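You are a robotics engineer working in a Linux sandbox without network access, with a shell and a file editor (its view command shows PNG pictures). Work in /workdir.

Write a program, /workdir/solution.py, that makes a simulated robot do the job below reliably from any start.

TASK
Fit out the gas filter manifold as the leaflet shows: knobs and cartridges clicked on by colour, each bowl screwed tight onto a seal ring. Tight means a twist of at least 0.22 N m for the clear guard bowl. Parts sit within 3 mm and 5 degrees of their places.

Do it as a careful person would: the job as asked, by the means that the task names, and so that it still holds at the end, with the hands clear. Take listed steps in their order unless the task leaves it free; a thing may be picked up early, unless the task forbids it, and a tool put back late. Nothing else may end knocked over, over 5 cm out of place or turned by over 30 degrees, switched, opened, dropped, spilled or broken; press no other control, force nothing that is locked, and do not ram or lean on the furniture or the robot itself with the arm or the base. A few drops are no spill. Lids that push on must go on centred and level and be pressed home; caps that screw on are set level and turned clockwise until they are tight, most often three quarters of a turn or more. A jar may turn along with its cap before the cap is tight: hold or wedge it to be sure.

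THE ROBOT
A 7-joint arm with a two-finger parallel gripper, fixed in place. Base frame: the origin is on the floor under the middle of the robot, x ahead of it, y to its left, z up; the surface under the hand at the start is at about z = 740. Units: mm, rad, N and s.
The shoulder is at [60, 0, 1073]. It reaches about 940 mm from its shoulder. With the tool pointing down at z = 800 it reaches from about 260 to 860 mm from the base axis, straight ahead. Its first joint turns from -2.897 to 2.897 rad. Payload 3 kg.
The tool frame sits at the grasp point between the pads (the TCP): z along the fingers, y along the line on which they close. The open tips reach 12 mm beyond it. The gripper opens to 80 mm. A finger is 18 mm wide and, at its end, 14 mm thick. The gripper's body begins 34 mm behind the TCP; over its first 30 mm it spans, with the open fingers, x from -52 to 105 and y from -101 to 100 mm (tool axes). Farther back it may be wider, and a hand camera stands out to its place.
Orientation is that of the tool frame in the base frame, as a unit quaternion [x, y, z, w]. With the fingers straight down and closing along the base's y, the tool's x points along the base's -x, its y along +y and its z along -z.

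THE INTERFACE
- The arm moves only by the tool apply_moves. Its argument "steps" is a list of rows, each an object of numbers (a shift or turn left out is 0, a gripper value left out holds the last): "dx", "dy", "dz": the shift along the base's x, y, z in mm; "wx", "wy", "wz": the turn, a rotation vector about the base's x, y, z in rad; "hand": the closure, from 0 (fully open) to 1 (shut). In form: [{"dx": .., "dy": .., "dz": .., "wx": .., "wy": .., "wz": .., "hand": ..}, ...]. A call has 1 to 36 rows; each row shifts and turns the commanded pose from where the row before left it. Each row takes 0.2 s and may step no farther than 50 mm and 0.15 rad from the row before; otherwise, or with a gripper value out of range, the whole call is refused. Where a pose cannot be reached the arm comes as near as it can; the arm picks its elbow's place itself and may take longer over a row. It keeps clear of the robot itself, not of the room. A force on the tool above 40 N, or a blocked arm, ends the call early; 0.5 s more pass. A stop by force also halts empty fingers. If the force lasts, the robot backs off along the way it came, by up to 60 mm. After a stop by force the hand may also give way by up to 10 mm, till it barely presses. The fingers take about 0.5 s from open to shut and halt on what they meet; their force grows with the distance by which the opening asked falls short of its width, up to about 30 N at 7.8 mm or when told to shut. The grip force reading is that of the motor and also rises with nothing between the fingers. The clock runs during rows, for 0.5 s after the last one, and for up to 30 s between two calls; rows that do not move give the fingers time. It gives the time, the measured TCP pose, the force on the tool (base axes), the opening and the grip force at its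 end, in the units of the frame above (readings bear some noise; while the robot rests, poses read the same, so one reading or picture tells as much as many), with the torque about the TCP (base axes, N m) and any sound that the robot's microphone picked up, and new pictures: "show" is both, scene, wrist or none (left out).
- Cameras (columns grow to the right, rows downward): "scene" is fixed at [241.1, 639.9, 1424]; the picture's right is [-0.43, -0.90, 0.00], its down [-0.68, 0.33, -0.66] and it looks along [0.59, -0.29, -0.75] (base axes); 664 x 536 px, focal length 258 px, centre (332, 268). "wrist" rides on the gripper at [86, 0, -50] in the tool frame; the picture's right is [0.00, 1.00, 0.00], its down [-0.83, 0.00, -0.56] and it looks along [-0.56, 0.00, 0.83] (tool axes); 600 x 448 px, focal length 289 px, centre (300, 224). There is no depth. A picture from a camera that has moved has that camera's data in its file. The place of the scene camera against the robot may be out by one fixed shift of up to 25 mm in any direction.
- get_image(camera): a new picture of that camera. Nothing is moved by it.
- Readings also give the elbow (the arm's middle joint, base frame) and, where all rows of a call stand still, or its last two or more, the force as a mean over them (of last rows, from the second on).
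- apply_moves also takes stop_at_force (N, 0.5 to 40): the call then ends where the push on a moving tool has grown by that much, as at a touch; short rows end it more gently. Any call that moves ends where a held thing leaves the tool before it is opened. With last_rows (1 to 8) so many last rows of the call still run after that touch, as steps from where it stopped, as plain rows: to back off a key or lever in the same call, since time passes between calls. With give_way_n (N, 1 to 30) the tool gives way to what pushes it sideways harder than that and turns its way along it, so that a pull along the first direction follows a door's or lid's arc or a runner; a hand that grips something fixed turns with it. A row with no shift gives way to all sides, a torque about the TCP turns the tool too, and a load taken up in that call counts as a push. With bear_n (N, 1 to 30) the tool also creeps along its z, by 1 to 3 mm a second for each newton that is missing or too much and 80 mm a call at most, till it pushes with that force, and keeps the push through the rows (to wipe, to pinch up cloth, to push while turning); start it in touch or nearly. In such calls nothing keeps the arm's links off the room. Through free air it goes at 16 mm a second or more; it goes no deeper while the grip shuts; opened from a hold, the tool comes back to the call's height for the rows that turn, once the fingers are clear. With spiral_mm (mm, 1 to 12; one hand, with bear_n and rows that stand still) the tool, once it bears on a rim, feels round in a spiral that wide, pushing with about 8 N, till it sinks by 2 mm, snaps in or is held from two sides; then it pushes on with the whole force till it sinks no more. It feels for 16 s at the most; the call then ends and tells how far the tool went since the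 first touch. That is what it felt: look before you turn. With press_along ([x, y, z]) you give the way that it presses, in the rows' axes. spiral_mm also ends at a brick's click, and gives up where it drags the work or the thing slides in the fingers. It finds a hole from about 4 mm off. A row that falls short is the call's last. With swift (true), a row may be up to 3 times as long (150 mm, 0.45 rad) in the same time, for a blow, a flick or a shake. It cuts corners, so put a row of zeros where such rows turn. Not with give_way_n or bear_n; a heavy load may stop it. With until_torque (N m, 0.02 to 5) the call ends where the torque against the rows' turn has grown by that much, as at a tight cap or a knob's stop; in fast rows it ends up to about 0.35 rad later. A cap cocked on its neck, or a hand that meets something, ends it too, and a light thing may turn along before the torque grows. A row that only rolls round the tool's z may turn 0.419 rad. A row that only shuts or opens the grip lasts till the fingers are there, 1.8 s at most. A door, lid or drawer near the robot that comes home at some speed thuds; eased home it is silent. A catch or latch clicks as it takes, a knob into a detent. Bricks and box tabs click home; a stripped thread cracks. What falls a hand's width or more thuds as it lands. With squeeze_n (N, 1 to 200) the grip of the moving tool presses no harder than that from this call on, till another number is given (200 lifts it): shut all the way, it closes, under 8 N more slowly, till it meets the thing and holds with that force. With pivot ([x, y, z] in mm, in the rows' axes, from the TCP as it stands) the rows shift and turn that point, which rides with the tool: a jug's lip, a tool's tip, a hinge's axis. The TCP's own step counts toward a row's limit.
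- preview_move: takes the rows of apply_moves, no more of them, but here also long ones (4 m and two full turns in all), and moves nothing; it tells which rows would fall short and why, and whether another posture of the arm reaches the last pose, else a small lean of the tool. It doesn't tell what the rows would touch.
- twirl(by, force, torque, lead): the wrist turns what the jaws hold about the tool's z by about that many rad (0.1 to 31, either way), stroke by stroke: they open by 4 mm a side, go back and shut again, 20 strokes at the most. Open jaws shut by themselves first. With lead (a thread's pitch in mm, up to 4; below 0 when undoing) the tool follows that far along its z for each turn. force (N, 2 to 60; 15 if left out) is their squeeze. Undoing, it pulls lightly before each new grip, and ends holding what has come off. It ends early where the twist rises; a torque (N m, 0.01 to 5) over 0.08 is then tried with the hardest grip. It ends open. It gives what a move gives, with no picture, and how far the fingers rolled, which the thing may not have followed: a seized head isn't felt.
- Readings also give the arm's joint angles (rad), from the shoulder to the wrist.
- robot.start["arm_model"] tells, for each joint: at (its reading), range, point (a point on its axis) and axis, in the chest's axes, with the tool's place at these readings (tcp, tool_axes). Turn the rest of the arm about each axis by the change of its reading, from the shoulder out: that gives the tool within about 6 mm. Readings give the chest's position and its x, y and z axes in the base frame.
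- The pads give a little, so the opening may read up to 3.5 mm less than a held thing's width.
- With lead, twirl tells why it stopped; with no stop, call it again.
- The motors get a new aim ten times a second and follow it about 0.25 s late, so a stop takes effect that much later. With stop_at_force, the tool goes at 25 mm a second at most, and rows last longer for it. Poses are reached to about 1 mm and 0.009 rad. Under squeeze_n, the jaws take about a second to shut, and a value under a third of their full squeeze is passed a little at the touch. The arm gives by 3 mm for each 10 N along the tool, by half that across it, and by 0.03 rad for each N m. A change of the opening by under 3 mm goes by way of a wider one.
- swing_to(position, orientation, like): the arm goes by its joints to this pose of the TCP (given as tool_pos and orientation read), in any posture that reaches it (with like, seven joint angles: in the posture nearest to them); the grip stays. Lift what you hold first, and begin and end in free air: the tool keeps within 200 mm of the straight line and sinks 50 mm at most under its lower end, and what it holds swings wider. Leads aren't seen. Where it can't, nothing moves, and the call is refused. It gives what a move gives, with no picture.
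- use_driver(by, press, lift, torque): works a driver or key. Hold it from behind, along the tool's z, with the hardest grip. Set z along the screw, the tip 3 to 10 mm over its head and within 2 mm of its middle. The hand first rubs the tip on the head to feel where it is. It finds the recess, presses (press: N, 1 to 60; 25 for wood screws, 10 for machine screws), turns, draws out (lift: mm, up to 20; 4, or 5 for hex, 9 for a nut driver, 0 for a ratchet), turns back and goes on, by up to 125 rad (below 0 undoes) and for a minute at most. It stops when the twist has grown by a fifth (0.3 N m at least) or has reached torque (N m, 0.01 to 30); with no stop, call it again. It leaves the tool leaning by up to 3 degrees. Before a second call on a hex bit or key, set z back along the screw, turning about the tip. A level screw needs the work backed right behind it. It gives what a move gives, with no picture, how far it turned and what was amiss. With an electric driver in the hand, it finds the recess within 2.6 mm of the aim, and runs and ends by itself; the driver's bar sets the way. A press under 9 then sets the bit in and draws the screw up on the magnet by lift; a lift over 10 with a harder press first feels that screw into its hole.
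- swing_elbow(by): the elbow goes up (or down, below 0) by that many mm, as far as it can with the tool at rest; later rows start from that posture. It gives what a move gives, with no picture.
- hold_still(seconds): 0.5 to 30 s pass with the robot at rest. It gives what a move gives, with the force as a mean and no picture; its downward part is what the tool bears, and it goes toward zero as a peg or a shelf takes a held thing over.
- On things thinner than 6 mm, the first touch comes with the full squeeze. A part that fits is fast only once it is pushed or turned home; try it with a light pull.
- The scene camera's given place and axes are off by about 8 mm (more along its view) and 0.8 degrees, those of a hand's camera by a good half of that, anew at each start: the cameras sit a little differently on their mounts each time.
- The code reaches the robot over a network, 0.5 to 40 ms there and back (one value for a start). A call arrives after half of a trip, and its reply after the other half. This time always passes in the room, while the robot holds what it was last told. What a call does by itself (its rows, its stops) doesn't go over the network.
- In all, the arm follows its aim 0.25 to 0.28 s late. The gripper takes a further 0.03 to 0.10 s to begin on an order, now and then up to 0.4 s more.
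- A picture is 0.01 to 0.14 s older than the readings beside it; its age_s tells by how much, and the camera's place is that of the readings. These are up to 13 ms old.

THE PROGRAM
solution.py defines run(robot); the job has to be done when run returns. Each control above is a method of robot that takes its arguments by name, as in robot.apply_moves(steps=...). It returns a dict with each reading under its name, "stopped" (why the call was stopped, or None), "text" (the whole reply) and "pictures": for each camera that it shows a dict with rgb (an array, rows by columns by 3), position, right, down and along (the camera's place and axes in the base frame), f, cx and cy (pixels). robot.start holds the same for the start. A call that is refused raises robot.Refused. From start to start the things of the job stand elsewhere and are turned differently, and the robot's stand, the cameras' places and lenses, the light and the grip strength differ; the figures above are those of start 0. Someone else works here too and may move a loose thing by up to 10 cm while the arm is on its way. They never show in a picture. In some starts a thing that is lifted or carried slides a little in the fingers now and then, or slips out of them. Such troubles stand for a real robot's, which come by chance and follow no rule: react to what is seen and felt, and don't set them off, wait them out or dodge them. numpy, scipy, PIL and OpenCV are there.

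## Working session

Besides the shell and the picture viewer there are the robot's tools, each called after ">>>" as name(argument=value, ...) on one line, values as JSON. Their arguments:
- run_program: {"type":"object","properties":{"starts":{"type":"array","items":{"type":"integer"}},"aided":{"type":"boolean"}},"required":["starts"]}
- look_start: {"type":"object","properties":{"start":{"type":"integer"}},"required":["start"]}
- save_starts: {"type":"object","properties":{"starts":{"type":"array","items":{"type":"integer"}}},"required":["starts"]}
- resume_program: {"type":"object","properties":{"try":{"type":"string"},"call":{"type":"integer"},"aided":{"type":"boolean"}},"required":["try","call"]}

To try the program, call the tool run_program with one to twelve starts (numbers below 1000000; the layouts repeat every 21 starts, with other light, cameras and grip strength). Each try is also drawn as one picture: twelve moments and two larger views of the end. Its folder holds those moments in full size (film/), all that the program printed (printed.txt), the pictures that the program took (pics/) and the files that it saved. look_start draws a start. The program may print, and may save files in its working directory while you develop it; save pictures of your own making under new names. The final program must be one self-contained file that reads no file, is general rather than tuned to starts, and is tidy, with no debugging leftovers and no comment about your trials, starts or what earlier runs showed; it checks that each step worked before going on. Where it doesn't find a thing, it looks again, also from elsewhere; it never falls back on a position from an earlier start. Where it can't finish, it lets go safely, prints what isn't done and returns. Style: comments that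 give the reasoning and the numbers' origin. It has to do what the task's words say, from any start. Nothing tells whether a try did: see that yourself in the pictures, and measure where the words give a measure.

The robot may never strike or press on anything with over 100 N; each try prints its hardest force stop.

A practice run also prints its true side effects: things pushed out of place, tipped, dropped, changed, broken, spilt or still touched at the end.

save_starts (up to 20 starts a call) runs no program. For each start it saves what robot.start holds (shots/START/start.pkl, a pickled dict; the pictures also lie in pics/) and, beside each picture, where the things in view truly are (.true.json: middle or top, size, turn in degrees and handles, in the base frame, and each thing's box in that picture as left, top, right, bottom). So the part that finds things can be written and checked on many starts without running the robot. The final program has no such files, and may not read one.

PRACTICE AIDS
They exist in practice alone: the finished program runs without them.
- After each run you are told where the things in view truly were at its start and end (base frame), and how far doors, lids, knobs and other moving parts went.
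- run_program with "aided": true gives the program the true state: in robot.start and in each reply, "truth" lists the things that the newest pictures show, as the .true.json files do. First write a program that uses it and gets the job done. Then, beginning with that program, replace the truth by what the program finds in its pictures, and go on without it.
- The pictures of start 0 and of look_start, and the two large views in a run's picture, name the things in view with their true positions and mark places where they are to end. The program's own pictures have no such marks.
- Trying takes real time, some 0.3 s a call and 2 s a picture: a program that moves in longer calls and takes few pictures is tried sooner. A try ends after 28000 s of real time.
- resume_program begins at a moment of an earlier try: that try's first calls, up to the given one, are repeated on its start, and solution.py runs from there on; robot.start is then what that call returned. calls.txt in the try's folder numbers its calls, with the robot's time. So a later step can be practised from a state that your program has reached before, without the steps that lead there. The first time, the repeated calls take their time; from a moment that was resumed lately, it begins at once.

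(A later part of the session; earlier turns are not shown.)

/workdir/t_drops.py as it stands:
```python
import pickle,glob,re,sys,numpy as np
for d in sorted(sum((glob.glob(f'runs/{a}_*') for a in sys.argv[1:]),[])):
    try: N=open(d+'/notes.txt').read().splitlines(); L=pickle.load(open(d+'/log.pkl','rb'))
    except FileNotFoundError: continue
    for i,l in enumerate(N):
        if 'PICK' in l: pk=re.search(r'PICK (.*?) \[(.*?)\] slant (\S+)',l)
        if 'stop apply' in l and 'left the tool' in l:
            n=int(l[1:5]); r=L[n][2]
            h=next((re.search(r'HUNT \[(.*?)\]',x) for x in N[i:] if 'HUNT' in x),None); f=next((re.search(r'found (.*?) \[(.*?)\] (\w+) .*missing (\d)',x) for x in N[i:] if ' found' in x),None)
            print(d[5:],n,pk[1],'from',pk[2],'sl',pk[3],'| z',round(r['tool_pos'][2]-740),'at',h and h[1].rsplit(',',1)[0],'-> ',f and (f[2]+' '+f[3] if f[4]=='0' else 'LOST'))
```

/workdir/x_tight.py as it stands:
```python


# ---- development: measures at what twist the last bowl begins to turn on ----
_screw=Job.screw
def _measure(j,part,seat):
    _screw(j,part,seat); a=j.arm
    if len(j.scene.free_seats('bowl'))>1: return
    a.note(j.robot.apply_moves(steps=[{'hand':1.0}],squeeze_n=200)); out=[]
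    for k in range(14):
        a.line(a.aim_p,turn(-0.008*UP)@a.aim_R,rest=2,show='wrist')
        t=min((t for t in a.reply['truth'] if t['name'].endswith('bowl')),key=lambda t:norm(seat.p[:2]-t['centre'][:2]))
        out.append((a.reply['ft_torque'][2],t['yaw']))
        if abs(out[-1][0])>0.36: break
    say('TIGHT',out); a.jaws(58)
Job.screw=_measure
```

>>> run_program(starts=[43,46,44,49,53,54,59,60], aided=true)

```text
start 43: the program ran to its end; ended at 1032 s after 429 calls; force stops 0; side effects: none; picture: runs/021_start43/film.png
truly, at the start (base frame, mm): black seal ring middle [470.0, 592.0, 760.0], turned -93.0 degrees; black seal ring middle [466.0, 518.0, 760.0], turned -93.0 degrees; black seal ring middle [462.0, 444.0, 760.0], turned -93.0 degrees; blue valve knob middle [482.0, -100.0, 758.0], turned -90.0 degrees; blue oil cartridge middle [528.0, -75.0, 797.0], turned 35.0 degrees; clear guard bowl middle [545.0, 571.0, 809.0], turned 23.0 degrees; orange valve knob middle [478.0, 4.0, 758.0], turned 25.0 degrees; orange water cartridge middle [528.0, -246.0, 787.0], turned 114.0 degrees; clear guard bowl middle [635.0, 466.0, 799.0], turned 5.0 degrees; green valve knob middle [440.0, -156.0, 758.0], turned -173.0 degrees; green oxygen cartridge middle [665.0, -58.0, 787.0], turned -44.0 degrees; clear guard bowl middle [545.0, 440.0, 809.0], turned -93.0 degrees; filter manifold middle [560.0, 210.0, 764.0], turned -90.0 degrees; bowl board middle [504.0, 516.0, 751.0], turned -93.0 degrees
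truly, at the end (base frame, mm): blue valve knob middle [524.0, 299.0, 781.0], turned -46.0 degrees; blue oil cartridge middle [586.0, 298.0, 826.0], turned 80.0 degrees; clear guard bowl middle [585.0, 298.0, 829.0], turned -4.0 degrees; orange valve knob middle [524.0, 211.0, 781.0], turned 69.0 degrees; orange water cartridge middle [585.0, 210.0, 826.0], turned 173.0 degrees; clear guard bowl middle [585.0, 210.0, 829.0], turned 8.0 degrees; green valve knob middle [523.0, 123.0, 781.0], turned -148.0 degrees; green oxygen cartridge middle [585.0, 124.0, 826.0], turned -23.0 degrees; clear guard bowl middle [584.0, 122.0, 829.0], turned -145.0 degrees; filter manifold middle [560.0, 210.0, 764.0], turned -90.0 degrees; cartridge board middle [520.0, -100.0, 749.0], turned -90.0 degrees; gas filter leaflet middle [910.0, 14.0, 873.0], turned -79.0 degrees; bowl board middle [504.0, 516.0, 751.0], turned -93.0 degrees
Done: all knobs, rings, cartridges and bowls are fitted.

start 46: the program ran to its end; ended at 1446 s after 677 calls; force stops 0; side effects: none; picture: runs/021_start46/film.png
truly, at the start (base frame, mm): black seal ring middle [756.0, 28.0, 760.0], turned -130.0 degrees; black seal ring middle [708.0, -28.0, 760.0], turned -130.0 degrees; black seal ring middle [660.0, -85.0, 760.0], turned -130.0 degrees; blue valve knob middle [279.0, -499.0, 758.0], turned -119.0 degrees; blue oil cartridge middle [404.0, -611.0, 753.0], turned 46.0 degrees; clear guard bowl middle [924.0, -99.0, 762.0], turned 47.0 degrees; orange valve knob middle [281.0, -410.0, 758.0], turned 131.0 degrees; orange water cartridge middle [227.0, -629.0, 787.0], turned -10.0 degrees; clear guard bowl middle [772.0, -104.0, 809.0], turned -158.0 degrees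; green valve knob middle [148.0, -508.0, 748.0], turned 148.0 degrees; green oxygen cartridge middle [354.0, -482.0, 797.0], turned 153.0 degrees; clear guard bowl middle [709.0, -156.0, 809.0], turned 140.0 degrees; filter manifold middle [544.0, -318.0, 764.0], turned -135.0 degrees; cartridge board middle [297.0, -509.0, 749.0], turned -135.0 degrees
truly, at the end (base frame, mm): blue valve knob middle [581.0, -230.0, 781.0], turned 15.0 degrees; blue oil cartridge middle [624.0, -273.0, 826.0], turned 110.0 degrees; clear guard bowl middle [624.0, -273.0, 829.0], turned -169.0 degrees; orange valve knob middle [519.0, -293.0, 781.0], turned 131.0 degrees; orange water cartridge middle [562.0, -336.0, 826.0], turned 35.0 degrees; clear guard bowl middle [562.0, -336.0, 829.0], turned -159.0 degrees; green valve knob middle [457.0, -355.0, 781.0], turned 133.0 degrees; green oxygen cartridge middle [500.0, -398.0, 826.0], turned 169.0 degrees; clear guard bowl middle [500.0, -398.0, 829.0], turned 119.0 degrees; filter manifold middle [544.0, -318.0, 764.0], turned -135.0 degrees; cartridge board middle [297.0, -509.0, 749.0], turned -135.0 degrees; gas filter leaflet middle [608.0, -711.0, 873.0], turned -124.0 degrees; bowl board middle [737.0, -53.0, 751.0], turned -130.0 degrees
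truly, parts that move: white sample mailer right front ear turns from 90 (shut) to 0 (open) degrees: -0 at the start, -0 to -0 on the way, -0 at the end; white sample mailer left front ear turns from 90 (shut) to 0 (open) degrees: -0 at the start, -0 to -0 on the way, -0 at the end; white sample mailer front wall turns from 90 (shut) to 0 (open) degrees: 0 at the start, 0 to 0 on the way, 0 at the end
Done: all knobs, rings, cartridges and bowls are fitted.

start 44: the program ran to its end; ended at 1007 s after 421 calls; force stops 0; side effects: none; picture: runs/021_start44/film.png
truly, at the start (base frame, mm): black seal ring middle [482.0, 544.0, 760.0], turned -90.0 degrees; black seal ring middle [482.0, 470.0, 760.0], turned -90.0 degrees; black seal ring middle [482.0, 396.0, 760.0], turned -90.0 degrees; blue valve knob middle [441.0, -143.0, 758.0], turned 92.0 degrees; blue oil cartridge middle [644.0, -194.0, 787.0], turned -87.0 degrees; clear guard bowl middle [631.0, 533.0, 799.0], turned 157.0 degrees; orange valve knob middle [433.0, -88.0, 758.0], turned -143.0 degrees; orange water cartridge middle [635.0, -240.0, 787.0], turned -116.0 degrees; clear guard bowl middle [655.0, 434.0, 799.0], turned -24.0 degrees; green valve knob middle [504.0, -320.0, 748.0], turned 167.0 degrees; green oxygen cartridge middle [641.0, -85.0, 787.0], turned -102.0 degrees; clear guard bowl middle [566.0, 396.0, 809.0], turned -90.0 degrees; cartridge board middle [465.0, -141.0, 749.0], turned -98.0 degrees; filter manifold middle [560.0, 160.0, 764.0], turned -90.0 degrees; gas filter leaflet middle [855.0, -77.0, 873.0], turned -88.0 degrees
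truly, at the end (base frame, mm): blue valve knob middle [525.0, 249.0, 781.0], turned 135.0 degrees; blue oil cartridge middle [587.0, 248.0, 826.0], turned 16.0 degrees; clear guard bowl middle [586.0, 248.0, 829.0], turned 132.0 degrees; orange valve knob middle [524.0, 161.0, 781.0], turned -99.0 degrees; orange water cartridge middle [585.0, 160.0, 826.0], turned -73.0 degrees; clear guard bowl middle [585.0, 160.0, 829.0], turned -70.0 degrees; green valve knob middle [522.0, 73.0, 781.0], turned -164.0 degrees; green oxygen cartridge middle [584.0, 72.0, 826.0], turned -73.0 degrees; clear guard bowl middle [583.0, 72.0, 829.0], turned -143.0 degrees; filter manifold middle [560.0, 160.0, 764.0], turned -91.0 degrees; cartridge board middle [465.0, -141.0, 749.0], turned -98.0 degrees; gas filter leaflet middle [855.0, -77.0, 873.0], turned -88.0 degrees; bowl board middle [520.0, 470.0, 751.0], turned -90.0 degrees
Done: all knobs, rings, cartridges and bowls are fitted.

start 49: the program ran to its end; ended at 1123 s after 484 calls; force stops 0; side effects: none; picture: runs/021_start49/film.png
truly, at the start (base frame, mm): black seal ring middle [527.0, 577.0, 760.0], turned -94.0 degrees; black seal ring middle [523.0, 503.0, 760.0], turned -94.0 degrees; black seal ring middle [518.0, 429.0, 760.0], turned -94.0 degrees; blue valve knob middle [446.0, -91.0, 748.0], turned 105.0 degrees; blue oil cartridge middle [603.0, -73.0, 797.0], turned 134.0 degrees; clear guard bowl middle [697.0, 638.0, 799.0], turned -115.0 degrees; orange valve knob middle [476.0, -25.0, 754.0], turned -162.0 degrees; orange water cartridge middle [616.0, -206.0, 797.0], turned -33.0 degrees; clear guard bowl middle [694.0, 568.0, 799.0], turned 99.0 degrees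; green valve knob middle [462.0, -202.0, 748.0], turned 67.0 degrees; green oxygen cartridge middle [603.0, 3.0, 797.0], turned -66.0 degrees; clear guard bowl middle [671.0, 436.0, 799.0], turned -174.0 degrees; cartridge board middle [570.0, -100.0, 749.0], turned -90.0 degrees
truly, at the end (base frame, mm): blue valve knob middle [574.0, 298.0, 781.0], turned 150.0 degrees; blue oil cartridge middle [635.0, 298.0, 826.0], turned 179.0 degrees; clear guard bowl middle [635.0, 298.0, 829.0], turned 94.0 degrees; orange valve knob middle [574.0, 210.0, 781.0], turned -76.0 degrees; orange water cartridge middle [635.0, 210.0, 826.0], turned -2.0 degrees; clear guard bowl middle [635.0, 210.0, 829.0], turned 99.0 degrees; green valve knob middle [574.0, 122.0, 781.0], turned 112.0 degrees; green oxygen cartridge middle [636.0, 123.0, 826.0], turned -50.0 degrees; clear guard bowl middle [635.0, 122.0, 829.0], turned 146.0 degrees; filter manifold middle [610.0, 210.0, 764.0], turned -90.0 degrees; gas filter leaflet middle [887.0, 17.0, 873.0], turned -89.0 degrees; cartridge board middle [570.0, -100.0, 749.0], turned -90.0 degrees; bowl board middle [561.0, 501.0, 751.0], turned -94.0 degrees
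Done: all knobs, rings, cartridges and bowls are fitted.

start 53: the program ran to its end; ended at 1381 s after 593 calls; force stops 0; side effects: none; picture: runs/021_start53/film.png
truly, at the start (base frame, mm): black seal ring middle [527.0, 462.0, 760.0], turned -91.0 degrees; black seal ring middle [526.0, 388.0, 760.0], turned -91.0 degrees; blue valve knob middle [467.0, -140.0, 752.0], turned -95.0 degrees; blue oil cartridge middle [580.0, -161.0, 797.0], turned 25.0 degrees; clear guard bowl middle [604.0, 641.0, 762.0], turned -178.0 degrees; orange valve knob middle [553.0, -84.0, 758.0], turned -122.0 degrees; orange water cartridge middle [585.0, -281.0, 787.0], turned -87.0 degrees; clear guard bowl middle [621.0, 437.0, 809.0], turned -7.0 degrees; green valve knob middle [483.0, -284.0, 748.0], turned -162.0 degrees; green oxygen cartridge middle [683.0, -84.0, 787.0], turned 143.0 degrees; clear guard bowl middle [711.0, 404.0, 799.0], turned -60.0 degrees; filter manifold middle [610.0, 160.0, 764.0], turned -90.0 degrees; cartridge board middle [570.0, -150.0, 749.0], turned -90.0 degrees
truly, at the end (base frame, mm): blue valve knob middle [574.0, 248.0, 781.0], turned -58.0 degrees; blue oil cartridge middle [635.0, 248.0, 826.0], turned 70.0 degrees; clear guard bowl middle [635.0, 248.0, 829.0], turned -158.0 degrees; orange valve knob middle [574.0, 160.0, 781.0], turned 178.0 degrees; orange water cartridge middle [635.0, 160.0, 826.0], turned -42.0 degrees; clear guard bowl middle [634.0, 72.0, 829.0], turned -69.0 degrees; green valve knob middle [573.0, 72.0, 781.0], turned 168.0 degrees; green oxygen cartridge middle [635.0, 72.0, 826.0], turned 157.0 degrees; clear guard bowl middle [635.0, 160.0, 829.0], turned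 -74.0 degrees; filter manifold middle [610.0, 160.0, 764.0], turned -90.0 degrees; gas filter leaflet middle [867.0, -65.0, 873.0], turned -103.0 degrees; cartridge board middle [570.0, -150.0, 749.0], turned -90.0 degrees; bowl board middle [565.0, 462.0, 751.0], turned -91.0 degrees
Done: all knobs, rings, cartridges and bowls are fitted.

start 54: the program ran to its end; ended at 1444 s after 659 calls; force stops 0; side effects: none; picture: runs/021_start54/film.png
truly, at the start (base frame, mm): blue valve knob middle [498.0, 302.0, 758.0], turned -97.0 degrees; blue oil cartridge middle [560.0, 339.0, 797.0], turned 22.0 degrees; clear guard bowl middle [95.0, 827.0, 809.0], turned 88.0 degrees; orange valve knob middle [433.0, 316.0, 758.0], turned -37.0 degrees; orange water cartridge middle [683.0, 246.0, 787.0], turned 129.0 degrees; clear guard bowl middle [188.0, 839.0, 762.0], turned -43.0 degrees; green valve knob middle [593.0, 234.0, 758.0], turned 35.0 degrees; green oxygen cartridge middle [461.0, 365.0, 797.0], turned -51.0 degrees; clear guard bowl middle [224.0, 740.0, 799.0], turned 120.0 degrees; cartridge board middle [515.0, 302.0, 749.0], turned -37.0 degrees; filter manifold middle [318.0, 544.0, 764.0], turned -45.0 degrees; gas filter leaflet middle [667.0, 612.0, 873.0], turned -55.0 degrees
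truly, at the end (base frame, mm): blue valve knob middle [230.0, 582.0, 781.0], turned -38.0 degrees; blue oil cartridge middle [274.0, 625.0, 826.0], turned 65.0 degrees; clear guard bowl middle [335.0, 562.0, 829.0], turned 75.0 degrees; orange valve knob middle [292.0, 519.0, 781.0], turned 97.0 degrees; orange water cartridge middle [336.0, 562.0, 826.0], turned 172.0 degrees; clear guard bowl middle [274.0, 625.0, 829.0], turned 69.0 degrees; green valve knob middle [353.0, 456.0, 781.0], turned 123.0 degrees; green oxygen cartridge middle [397.0, 499.0, 826.0], turned -38.0 degrees; clear guard bowl middle [397.0, 499.0, 829.0], turned 98.0 degrees; filter manifold middle [317.0, 544.0, 764.0], turned -46.0 degrees; gas filter leaflet middle [667.0, 612.0, 873.0], turned -55.0 degrees; cartridge board middle [515.0, 302.0, 749.0], turned -37.0 degrees; bowl board middle [71.0, 735.0, 751.0], turned -45.0 degrees
truly, parts that move: white sample mailer right front ear turns from 90 (shut) to 0 (open) degrees: -0 at the start, -0 to -0 on the way, -0 at the end; white sample mailer front wall turns from 90 (shut) to 0 (open) degrees: 0 at the start, 0 to 0 on the way, 0 at the end; white sample mailer left front ear turns from 90 (shut) to 0 (open) degrees: -0 at the start, -0 to -0 on the way, -0 at the end
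Done: all knobs, rings, cartridges and bowls are fitted.

start 59: the program ran to its end; ended at 1156 s after 515 calls; force stops 0; side effects: none; picture: runs/021_start59/film.png
truly, at the start (base frame, mm): black seal ring middle [60.0, 691.0, 760.0], turned -43.0 degrees; black seal ring middle [113.0, 640.0, 760.0], turned -43.0 degrees; black seal ring middle [167.0, 590.0, 760.0], turned -43.0 degrees; blue valve knob middle [489.0, 157.0, 748.0], turned -34.0 degrees; blue oil cartridge middle [675.0, 258.0, 797.0], turned 169.0 degrees; clear guard bowl middle [66.0, 784.0, 799.0], turned -77.0 degrees; orange valve knob middle [448.0, 211.0, 748.0], turned 127.0 degrees; orange water cartridge middle [685.0, 186.0, 797.0], turned -154.0 degrees; clear guard bowl middle [214.0, 826.0, 761.0], turned 140.0 degrees; green valve knob middle [661.0, 81.0, 748.0], turned -70.0 degrees; green oxygen cartridge middle [578.0, 286.0, 797.0], turned 143.0 degrees; clear guard bowl middle [259.0, 744.0, 799.0], turned 56.0 degrees; bowl board middle [139.0, 668.0, 751.0], turned -43.0 degrees; filter manifold middle [389.0, 474.0, 764.0], turned -45.0 degrees
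truly, at the end (base frame, mm): blue valve knob middle [300.0, 509.0, 781.0], turned -5.0 degrees; blue oil cartridge middle [343.0, 553.0, 826.0], turned -161.0 degrees; clear guard bowl middle [405.0, 491.0, 829.0], turned -107.0 degrees; orange valve knob middle [362.0, 447.0, 781.0], turned 142.0 degrees; orange water cartridge middle [406.0, 491.0, 826.0], turned -109.0 degrees; clear guard bowl middle [343.0, 553.0, 829.0], turned -109.0 degrees; green valve knob middle [425.0, 385.0, 781.0], turned 32.0 degrees; green oxygen cartridge middle [468.0, 429.0, 826.0], turned 158.0 degrees; clear guard bowl middle [468.0, 429.0, 829.0], turned 15.0 degrees; filter manifold middle [388.0, 473.0, 764.0], turned -45.0 degrees; cartridge board middle [590.0, 229.0, 749.0], turned -44.0 degrees; gas filter leaflet middle [770.0, 541.0, 873.0], turned -44.0 degrees; bowl board middle [139.0, 668.0, 751.0], turned -43.0 degrees
Done: all knobs, rings, cartridges and bowls are fitted.

start 60: the program ran to its end; ended at 1070 s after 452 calls; force stops 0; side effects: none; picture: runs/021_start60/film.png
truly, at the start (base frame, mm): black seal ring middle [482.0, 644.0, 760.0], turned -90.0 degrees; black seal ring middle [482.0, 570.0, 760.0], turned -90.0 degrees; black seal ring middle [482.0, 496.0, 760.0], turned -90.0 degrees; blue valve knob middle [453.0, -42.0, 758.0], turned -80.0 degrees; blue oil cartridge middle [536.0, -28.0, 797.0], turned -80.0 degrees; clear guard bowl middle [651.0, 692.0, 799.0], turned -128.0 degrees; orange valve knob middle [439.0, 2.0, 758.0], turned 155.0 degrees; orange water cartridge middle [659.0, -72.0, 787.0], turned 144.0 degrees; clear guard bowl middle [632.0, 617.0, 799.0], turned 58.0 degrees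; green valve knob middle [544.0, -190.0, 748.0], turned 106.0 degrees; green oxygen cartridge middle [659.0, -14.0, 787.0], turned -5.0 degrees; clear guard bowl middle [658.0, 489.0, 799.0], turned 94.0 degrees; cartridge board middle [491.0, -35.0, 749.0], turned -80.0 degrees
truly, at the end (base frame, mm): blue valve knob middle [523.0, 349.0, 781.0], turned 69.0 degrees; blue oil cartridge middle [584.0, 349.0, 826.0], turned -50.0 degrees; clear guard bowl middle [584.0, 349.0, 829.0], turned 70.0 degrees; orange valve knob middle [524.0, 261.0, 781.0], turned 68.0 degrees; orange water cartridge middle [585.0, 261.0, 826.0], turned 175.0 degrees; clear guard bowl middle [585.0, 261.0, 829.0], turned -15.0 degrees; green valve knob middle [524.0, 173.0, 781.0], turned 121.0 degrees; green oxygen cartridge middle [586.0, 173.0, 826.0], turned 54.0 degrees; clear guard bowl middle [585.0, 173.0, 829.0], turned 36.0 degrees; filter manifold middle [560.0, 261.0, 764.0], turned -90.0 degrees; cartridge board middle [491.0, -35.0, 749.0], turned -80.0 degrees; gas filter leaflet middle [891.0, 24.0, 873.0], turned -84.0 degrees; bowl board middle [520.0, 570.0, 751.0], turned -90.0 degrees
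Done: all knobs, rings, cartridges and bowls are fitted.
```

```bash
cd /workdir; cp solution.py v/solution_021.py
grep -h TIGHT runs/021_*/notes.txt | cut -c21-230 | sed 's/\.0)/)/g'; for d in runs/021_*; do grep "PRINT\|FEEL\|short \[\|REFUSED\|thud\|limit" $d/notes.txt | grep -v "Done" | cut -c1-120 | sed "s/^/${d:14} /"; done; python3 t_drops.py 021 | sed 's/\.0//g'
```

```text
[(0.14, -3), (0.58, -3)]
[(0.32, 133), (0.29, 133), (0.29, 133), (0.37, 132)]
[(0.32, -169), (-0.03, -169), (0.52, -169)]
[(0.61, 94)]
[(-0.01, -157), (-0.08, -158), (0.36, -158), (0.39, -158)]
[(0.25, 69), (0.45, 69)]
[(0.01, -109), (0.47, -109)]
[(0.24, 70), (0.49, 70)]
43 [ 307    561] FEEL
44 [  71    127] FEEL
46 [ 551   1146] PRINT Trying again: the arm was stopped on its way (stopped in row 9: the held thing left the tool; the co
46 [ 565   1166] PRINT Trying again: the bowl is not in the fingers.
53 [ 105    216] PRINT Trying again: the blue knob is the other way round.
53 [ 426    926] PRINT Trying again: the arm was stopped on its way (stopped in row 13: the held thing left the tool; the c
53 [ 440    942] PRINT Trying again: the bowl is not in the fingers.
60 [  71    122] PRINT Trying again: the orange knob was not where it had been.
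021_start46 551 bowl from -151, -25, 21 sl 45 | z 50 at -125, 72 ->  -133, 15, 21 False
021_start53 426 bowl from 101, 244, 59 sl 0 | z 137 at 140, 113 ->  165, 140, 59 True
```

```bash
cd /workdir && ls && wc -l src/*.py && cat build.sh
```

```text
__pycache__
_all.py
_replay.py
_replay2.py
base0.py
base1.py
both.sh
build.sh
cal.pkl
cal0.py
cal1.pkl
calls.py
col.py
data.py
dev_spy.py
dev_survey.py
insp.py
lay.py
lib.py
m2.py
mk_hunts.py
mk_hunts2.py
mk_samples.py
mk_scenes.py
mont.py
ov0.py
ov1.py
ov2.py
ov3.py
pics
replay.py
replay2.py
runs
sheet.py
shots
show_truth.py
solution.py
src
start0
sub.py
t1.py
t_cal.py
t_carry.py
t_dim.py
t_drops.py
t_flip.py
t_ghost.py
t_ghost2.py
t_ghost3.py
t_ground.py
t_held.py
t_insp.py
t_inv.py
t_k48.py
t_like.py
t_map.py
t_moved.py
t_p2.py
t_parts.py
t_plan.py
t_ring.py
t_row.py
t_seat.py
t_show.py
t_slide.py
t_tp.py
t_v.py
t_w.py
v
x_hang.py
x_ring.py
x_tight.py
   64 src/1_base.py
  192 src/2_arm.py
  145 src/3_view.py
  209 src/4_shapes.py
  152 src/5_find.py
  174 src/6_scene.py
  210 src/7_hand.py
  446 src/8_job.py
 1592 total
#!/bin/bash
cd /workdir; cat src/[0-9]*.py "$@" > solution.py; python3 -m py_compile solution.py
```

```bash
cd /workdir && cat src/1_base.py src/2_arm.py src/3_view.py
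```

```text
import cv2
import numpy as np
from scipy import ndimage
from scipy.linalg import block_diag
from scipy.spatial.transform import Rotation

UP = np.array([0.0, 0.0, 1.0])
DOWN = np.diag([-1.0, 1.0, -1.0])  # fingers down, hand camera on the robot's side
TABLE = 740.0                      # the table top, as the task gives it


class Trouble(Exception):
    """A step did not work; the caller looks again or gives the step up."""


def norm(v):
    return np.linalg.norm(v, axis=-1)


def unit(v):
    v = np.asarray(v, float)
    return v / np.maximum(norm(v), 1e-9)[..., None]


def turn(rotvec):
    return Rotation.from_rotvec(rotvec).as_matrix()


def rotvec(matrix):
    return Rotation.from_matrix(matrix).as_rotvec()


def yawed(angle):
    return turn(np.multiply.outer(angle, UP))


def angle_between(a, b):
    return np.arctan2(norm(np.cross(a, b)), np.sum(a * b, -1))


def swing(a, b):
    """Rotation vector of the shortest turn from direction a to direction b."""
    return unit(np.cross(a, b)) * angle_between(a, b)[..., None]


def frame_along(axes):
    """Frames with these z axes and a level y axis."""
    y = yawed(np.arctan2(axes[..., 1], axes[..., 0]))[..., 1]
    return np.stack([np.cross(y, axes), y, axes], -1)


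def ramp(x, low, high):
    return np.clip((x - low) / (high - low), 0, 1)


def grid(*axes):
    return np.stack(np.meshgrid(*axes, indexing="ij"), -1).reshape(-1, len(axes))


def span(low, high, step):
    """Even steps from low to high, both included, none longer than step."""
    return np.linspace(low, high, int(np.ceil((high - low) / step)) + 1)


# ---------------------------------------------------------------------------
# The arm
# ---------------------------------------------------------------------------

class Kinematics:
    """The arm's own model, for judging many tool poses without moving."""

    def __init__(self, start):
        model = start["arm_model"]
        origin, axes = np.array(start["chest position"]), np.array(start["chest axes"])
        self.zero = np.array(model["at"])
        self.low, self.high = np.array(model["range"]).T
        self.points = origin + np.array(model["point"]) @ axes
        self.axes = unit(np.array(model["axis"]) @ axes)
        self.tcp = origin + np.array(model["tcp"]) @ axes
        self.tool = (np.array(model["tool_axes"]) @ axes).T
        self.shoulder = self.points[0]

    def forward(self, q):
        """Joint points, joint axes, TCP and tool axes for rows of joint angles."""
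        R, t = np.tile(np.eye(3), (len(q), 1, 1)), np.zeros((len(q), 3))
        points, axes = [], []
        for point, axis, angle in zip(self.points, self.axes, (q - self.zero).T):
            points.append(R @ point + t)
            axes.append(R @ axis)
            R = R @ turn(np.outer(angle, axis))
            t = points[-1] - R @ point
        return np.stack(points, 1), np.stack(axes, 1), R @ self.tcp + t, R @ self.tool

    def polar(self, p, R):
        """A pose as (bearing, radius, height, lean x, lean y, roll) about the shoulder.

        Paths that are straight in these keep the arm's shape and never wind the last
        joint past its ends; the roll is unwrapped about the middle of that joint's range.
        """
        offset = p - self.shoulder
        bearing = np.arctan2(offset[..., 1], offset[..., 0])
        local = yawed(-bearing) @ R
        lean = swing(-UP, local[..., 2])
        level = turn(-lean) @ local
        middle = -(self.low[6] + self.high[6]) / 2
        roll = np.arctan2(-level[..., 0, 1], level[..., 1, 1])
        roll = (roll - middle + np.pi) % (2 * np.pi) - np.pi + middle
        return np.stack([bearing, norm(offset[..., :2]), p[..., 2], lean[..., 0], lean[..., 1], roll], -1)

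    def pose(self, polar):
        bearing, radius, height, lean_x, lean_y, roll = np.moveaxis(polar, -1, 0)
        p = np.stack([self.shoulder[0] + radius * np.cos(bearing),
                      self.shoulder[1] + radius * np.sin(bearing), height], -1)
        lean = turn(np.stack([lean_x, lean_y, 0 * roll], -1))
        return p, yawed(bearing) @ lean @ yawed(roll) @ DOWN

    def solve(self, p, R):
        """Elbow-up joint angles for rows of poses, and the strain of each (inf: out of reach)."""
        polar = self.polar(p, R)
        q = np.tile([0, 0.4, 0, 2.0, 0, 0.8, 0], (len(p), 1))
        q[:, 0], q[:, 6] = polar[:, 0], -polar[:, 5]
        for _ in range(30):
            points, axes, tcp, tool = self.forward(q)
            # 300 mm weigh as much as one radian, about the length of a link.
            miss = np.c_[(p - tcp) / 300, rotvec(R @ tool.transpose(0, 2, 1))]
            J = np.concatenate([np.cross(axes, tcp[:, None] - points) / 300, axes], 2)
            inverse = J @ np.linalg.inv(J.transpose(0, 2, 1) @ J + 1e-3 * np.eye(6))
            relax = -q * [0, 0, 0.3, 0, 0.1, 0, 0]  # spare freedom keeps the arm in one plane
            rest = miss - np.einsum("nji,nj->ni", J, relax)
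            step = relax + np.einsum("nji,ni->nj", inverse, rest)
            q = q + step / np.maximum(1, np.abs(step).max(1) / 0.35)[:, None]
            q[:, 3] = np.maximum(q[:, 3], 0.6)  # the elbow is straight at 0.47
            q = np.clip(q, self.low + 0.12, self.high - 0.12)
        room = np.minimum(q - self.low, self.high - q).min(1)
        # With joint 6 near zero the hand lines up with the forearm, and joint 5 may flip.
        strain = (ramp(q[:, 5], 0.4, -0.1) + ramp(q[:, 3], 1.0, 0.6)
                  + ramp(np.abs(q[:, 4]), 0.9, 1.7) + ramp(room, 0.45, 0.12))
        reached = (norm(miss) < 0.006) & (q[:, 5] > -0.15) & (np.abs(q[:, 4]) < 1.8)
        return q, np.where(reached, strain, np.inf)


class Arm:
    """Sends moves, and keeps track of the commanded and the measured pose."""

    def __init__(self, robot):
        self.robot = robot
        self.model = Kinematics(robot.start)
        self.note(robot.start)
        self.take_aim()

    def note(self, reply):
        self.reply = reply
        self.p = np.array(reply["tool_pos"], float)
        self.R = Rotation.from_quat(reply["orientation"]).as_matrix()
        self.width = reply["gripper_width"]
        self.force = np.array(reply.get("mean force", reply["contact_force"]), float)
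        self.heard = str(reply.get("heard", ""))
        return reply

    @property
    def tips(self):
        """Height of the fingers' lowest point."""
        return min((self.p + grid(*zip(*box)) @ self.R.T)[:, 2].min() for box in finger_boxes(self.width))

    def take_aim(self):
        """After a stop the robot commands the pose that it measures."""
        self.aim_p, self.aim_R = self.p.copy(), self.R.copy()

    def rows(self, poses):
        p, R, rows = self.aim_p, self.aim_R, []
        for next_p, next_R in poses:
            values = np.r_[next_p - p, rotvec(next_R @ R.T)]
            rows.append(dict(zip(("dx", "dy", "dz", "wx", "wy", "wz"), map(float, values))))
            p, R = next_p, next_R
        return rows

    def follow(self, poses, **options):
        """Runs through the poses, a row each. Returns why it stopped early, or None."""
        heard = ""
        for first in range(0, len(poses), 36):
            piece = poses[first:first + 36]
            self.note(self.robot.apply_moves(steps=self.rows(piece), **options))
            self.heard = heard = heard + self.heard
            if self.reply["stopped"]:
                self.take_aim()
                return self.reply["stopped"]
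            self.aim_p, self.aim_R = piece[-1]
        return None

    def line(self, p, R=None, step=30.0, rest=0, **options):
        """Straight to a pose in rows of at most step mm, then so many rows at rest."""
        R = self.aim_R if R is None else R
        shift, twist = p - self.aim_p, rotvec(R @ self.aim_R.T)
        count = int(max(1, np.ceil(norm(shift) / step), np.ceil(norm(twist) / min(0.12, step / 100))))
        poses = [(self.aim_p + shift * s, turn(twist * s) @ self.aim_R) for s in np.arange(1, count + 1) / count]
        return self.follow(poses + poses[-1:] * rest, **options)

    def shift(self, by, **options):
        return self.line(self.aim_p + by, **options)

    def align(self, R):
        if norm(rotvec(R @ self.aim_R.T)) > 0.01:
            self.line(self.aim_p, R)

    def settle(self, target, within, point=np.zeros(3)):
        """Joint friction leaves the tool up to 3 mm off: aims beside a target till a point of the tool is on it.

        The 0.01 rad that it leaves in the axes stay; turning by so little only shakes the joints.
        """
        for _ in range(6):
            miss = target - self.p - self.R @ point
            if norm(miss * [1, 1, 0.4]) < within or self.shift(0.8 * miss, step=3, rest=1, stop_at_force=8):
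                return

    def jaws(self, opening):
        self.note(self.robot.apply_moves(steps=[{"hand": float(np.clip(1 - opening / 80, 0, 1))}]))
        if self.reply["stopped"]:
            self.take_aim()

    def twirl(self, by, **options):
        """Turns what the jaws hold along a thread. Returns how far, and why it stopped."""
        self.note(self.robot.twirl(by=float(by), **options))
        self.take_aim()
        return abs(self.reply.get("fingers rolled", 0)), self.reply["stopped"] or ""

    def sweep(self, path, step=40.0):
        """Straight up to a path in polar form and along it. Returns False, unmoved, if it is out of reach."""
        p, R = self.model.pose(path)
        cost = np.maximum(norm(np.diff(p, axis=0)) / step, norm(rotvec(R[1:] @ R[:-1].transpose(0, 2, 1))) / 0.13)
        done = np.r_[0, np.cumsum(cost + 1e-6)]
        rows = np.stack([np.interp(span(0, done[-1], 1), done, column) for column in path.T], 1)
        poses = list(zip(*self.model.pose(rows)))
        stride = int(np.ceil(len(poses) / 35))
        if "would fall short" in self.robot.preview_move(steps=self.rows(poses[:-1:stride] + poses[-1:])):
            return False
        stopped = (norm(poses[0][0] - self.aim_p) > 2 and self.line(*poses[0], step)) or self.follow(poses[1:])
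        if stopped:
            raise Trouble(f"the arm was stopped on its way ({stopped})")
        # The robot's own choice of elbow drifts sideways over many moves, till poses fall out of reach.
        if abs(self.reply["joint angles"][2] - self.model.solve(self.p[None], self.R[None])[0][0, 2]) > 0.4:
            self.shift(40 * UP)
            self.swing_to(self.aim_p, self.aim_R)
            self.line(*poses[-1])
        return True

    def swing_to(self, p, R):
        """By the joints into the elbow-up posture; only for free air."""
        q, _ = self.model.solve(p[None], R[None])
        try:
            self.note(self.robot.swing_to(position=p.tolist(), like=q[0].tolist(),
                                          orientation=Rotation.from_matrix(R).as_quat().tolist()))
        except self.robot.Refused as refusal:
            raise Trouble(f"the arm cannot get there ({refusal})")
        self.take_aim()


# ---------------------------------------------------------------------------
# Pictures of the hand camera
# ---------------------------------------------------------------------------

SHADES = ("green", "orange", "blue", "brass", "white", "black", "grey")
FULL = 40  # grey levels of a shade map that make one clear edge


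def finger_boxes(opening):
    """Low and high corners of the fingers in the tool frame; they thicken toward the palm."""
    inner = opening / 2
    boxes = [((-9.5, inner, -4), (9.5, inner + 14.5, 12.3)),
             ((-10.5, inner, -16), (10.5, inner + 22, -4)),
             ((-11, inner, -34), (11, inner + 28, -16))]
    return boxes + [((low[0], -high[1], low[2]), (high[0], -low[1], high[2])) for low, high in boxes]


def shade_maps(rgb):
    """How much each pixel looks like each of SHADES, and how much like the bare table."""
    level = np.log(cv2.GaussianBlur(rgb, (0, 0), 0.6) + 8)
    red, blue, light = level[..., 0] - level[..., 1], level[..., 2] - level[..., 1], level.mean(2)
    # The blue table is the reference for colour cast and exposure. Against white
    # it reads 0.18 less red and 0.125 more blue than green, in log units.
    table = (red > -0.4) & (red < -0.05) & (blue - red > 0.12) & (np.abs(blue - 0.13) < 0.15) & (light > 4.3)
    if table.mean() > 0.03:
        red, blue = red - np.median(red[table]) - 0.18, blue - np.median(blue[table]) + 0.125
        light = light - np.median(light[table])
    else:
        light = light - np.median(light)
    green = ramp(-np.maximum(red, blue), 0.08, 0.35)
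    orange = ramp(red, 0.25, 0.55)  # brass reads 0.22, the orange parts 0.6
    navy = ramp(blue, 0.25, 0.5)
    brass = ramp(-blue, 0.25, 0.7) * (1 - orange) * (1 - green)
    plain = 1 - ramp(np.maximum(np.abs(red), np.abs(blue)), 0.28, 0.45)
    grey = plain * ramp(blue - red, 0.24, 0.12)
    # Relative to the table, the boards read -0.25 in light and black plastic -0.6 or less.
    white = plain * (np.clip(light + 0.8, 0, 1.3) / 0.3 + 0.7 * grey)
    black = plain * (np.clip(0.2 - light, 0, 1.4) / 0.35 + 0.7 * grey)
    maps = np.stack([1.5 * green, 1.5 * orange, 1.5 * navy, 1.5 * brass, white, black, 1.2 * grey])
    bare = plain * ramp(blue - red, 0.15, 0.23) * (light > -0.8)
    return (maps * FULL).astype(np.uint8), (bare * 255).astype(np.uint8)


class View:
    """One picture, with the camera's pose corrected by its mounting error."""

    def __init__(self, picture, arm, mount):
        self.rgb = np.array(picture["rgb"], np.uint8)
        self.maps, self.bare = shade_maps(self.rgb.astype(np.float32))
        self.f = picture["f"]
        self.centre = np.array([picture["cx"], picture["cy"]]) - 0.5  # pixel centres are whole numbers
        self.given_eye = np.array(picture["position"], float)
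        self.given_axes = Rotation.from_matrix(np.array([picture[k] for k in ("right", "down", "along")]).T).as_matrix()
        self.in_front = [arm.p + grid(*zip(*box)) @ arm.R.T for box in finger_boxes(arm.width)]
        self.remount(mount)

    def remount(self, mount):
        """Places the camera, and masks what is in front. mount: its shift and rotation vector, in its own axes."""
        self.eye = self.given_eye + self.given_axes @ mount[:3]
        self.axes = self.given_axes @ turn(mount[3:])
        hidden = np.ones(self.bare.shape, np.uint8)
        hidden[1:-1, 1:-1] = 0
        for corners in self.in_front:
            cv2.fillConvexPoly(hidden, cv2.convexHull(np.int32(np.round(self.project(corners)))), 1)
        self.open = cv2.dilate(hidden, np.ones((5, 5), np.uint8)) == 0

    def project(self, points):
        local = (points - self.eye) @ self.axes
        return self.f * local[..., :2] / np.maximum(local[..., 2:], 1e-3) + self.centre

    def pixels(self, points):
        """Row and column of each point; those outside land on the masked border."""
        rows, columns = self.open.shape
        column, row = np.moveaxis(np.clip(self.project(points) + 0.5, 0, [columns - 1, rows - 1]).astype(int), -1, 0)
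        return row, column

    def sees(self, points):
        return self.open[self.pixels(points)]

    def black(self, points):
        """The boards read up to 2.5 edges on that map, black plastic 3.3 or more."""
        return self.maps[(SHADES.index("black"), *self.pixels(points))] > 2.8 * FULL

    def on_plane(self, image, plan, height):
        """The image laid onto a level plane, in the cells of a Plan."""
        camera = np.array([[self.f, 0, self.centre[0]], [0, self.f, self.centre[1]], [0, 0, 1]])
        corner = np.r_[plan.corner, height] - self.eye
        warp = camera @ self.axes.T @ np.c_[[0, plan.cell, 0], [plan.cell, 0, 0], corner]
        laid = cv2.warpPerspective(image, warp, (plan.size, plan.size), flags=cv2.INTER_LINEAR | cv2.WARP_INVERSE_MAP)
        cells = np.arange(plan.size)
        laid[np.add.outer(cells * warp[2, 1], cells * warp[2, 0]) + warp[2, 2] < 1] = 0  # behind the camera
        return laid

    def contrast(self, points, normals, shades, reach):
        """How clearly each outline point parts its shade from the surroundings, and which are in sight."""
        inner, outer = self.pixels(points - 2 * normals), self.pixels(points + reach * normals)  # some rims are 4 mm thin
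        step = self.maps[(shades, *inner)].astype(np.float32) - self.maps[(shades, *outer)] * normals.any(-1)
        return np.clip(step / FULL, -0.3, 1), self.open[inner] & self.open[outer]

    def edges(self, points, normals, shades, reach):
        """Offset in mm of the likeliest edge along each normal, its weight, and the pixels per mm."""
        steps = np.arange(-reach - 2, reach + 2.01, 0.5)
        middle = self.project(points)
        stride = self.project(points + normals) - middle
        scale = np.maximum(norm(stride), 1e-6)
        line = (middle[:, None] + (stride / scale[:, None])[:, None] * steps[:, None]).astype(np.float32)

        def read(image):
            return cv2.remap(image, line, None, cv2.INTER_LINEAR).astype(np.float32)

        def slope(values):
            return ndimage.gaussian_filter1d(values, 1.4, axis=1, order=1, mode="nearest") * 2

        change = norm(slope(read(self.rgb)))
        shade = np.choose(shades[:, None], [read(layer) for layer in self.maps])
        fitting = ramp(-slope(shade), 0, 0.25 * FULL) + 0.05
        peak = (change >= np.roll(change, 1, 1)) & (change >= np.roll(change, -1, 1)) & (np.abs(steps) <= reach)
        merit = peak * np.sqrt(change) * fitting * np.exp(-(steps / reach) ** 2)
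        best, each = merit.argmax(1).clip(1, len(steps) - 2), np.arange(len(points))
        before, at, after = (change[each, best + k] for k in (-1, 0, 1))
        offset = steps[best] + 0.25 * np.clip((after - before) / np.maximum(2 * at - before - after, 1e-6), -2, 2)
        in_sight = read(self.open.view(np.uint8))[each, best] > 0
        weight = in_sight * peak[each, best] * ramp(at, 2, 12) * np.minimum(fitting[each, best] * 2, 1)
        return offset / scale, weight, scale


class Plan:
    """A square grid over the table; rows run along x and columns along y."""

    def __init__(self, centre, reach, cell):
        self.cell, self.size = cell, int(2 * reach / cell)
        self.corner = centre[:2] - reach

    def cells(self, points):
        index = np.clip((points[..., :2] - self.corner) / self.cell + 0.5, 0, self.size - 1).astype(int)
        return index[..., 0], index[..., 1]

    def points(self, cells):
        return self.corner + cells * self.cell

    def disc(self, radius):
        side = 2 * int(round(radius / self.cell)) + 1
        return cv2.getStructuringElement(cv2.MORPH_ELLIPSE, (side, side))
```

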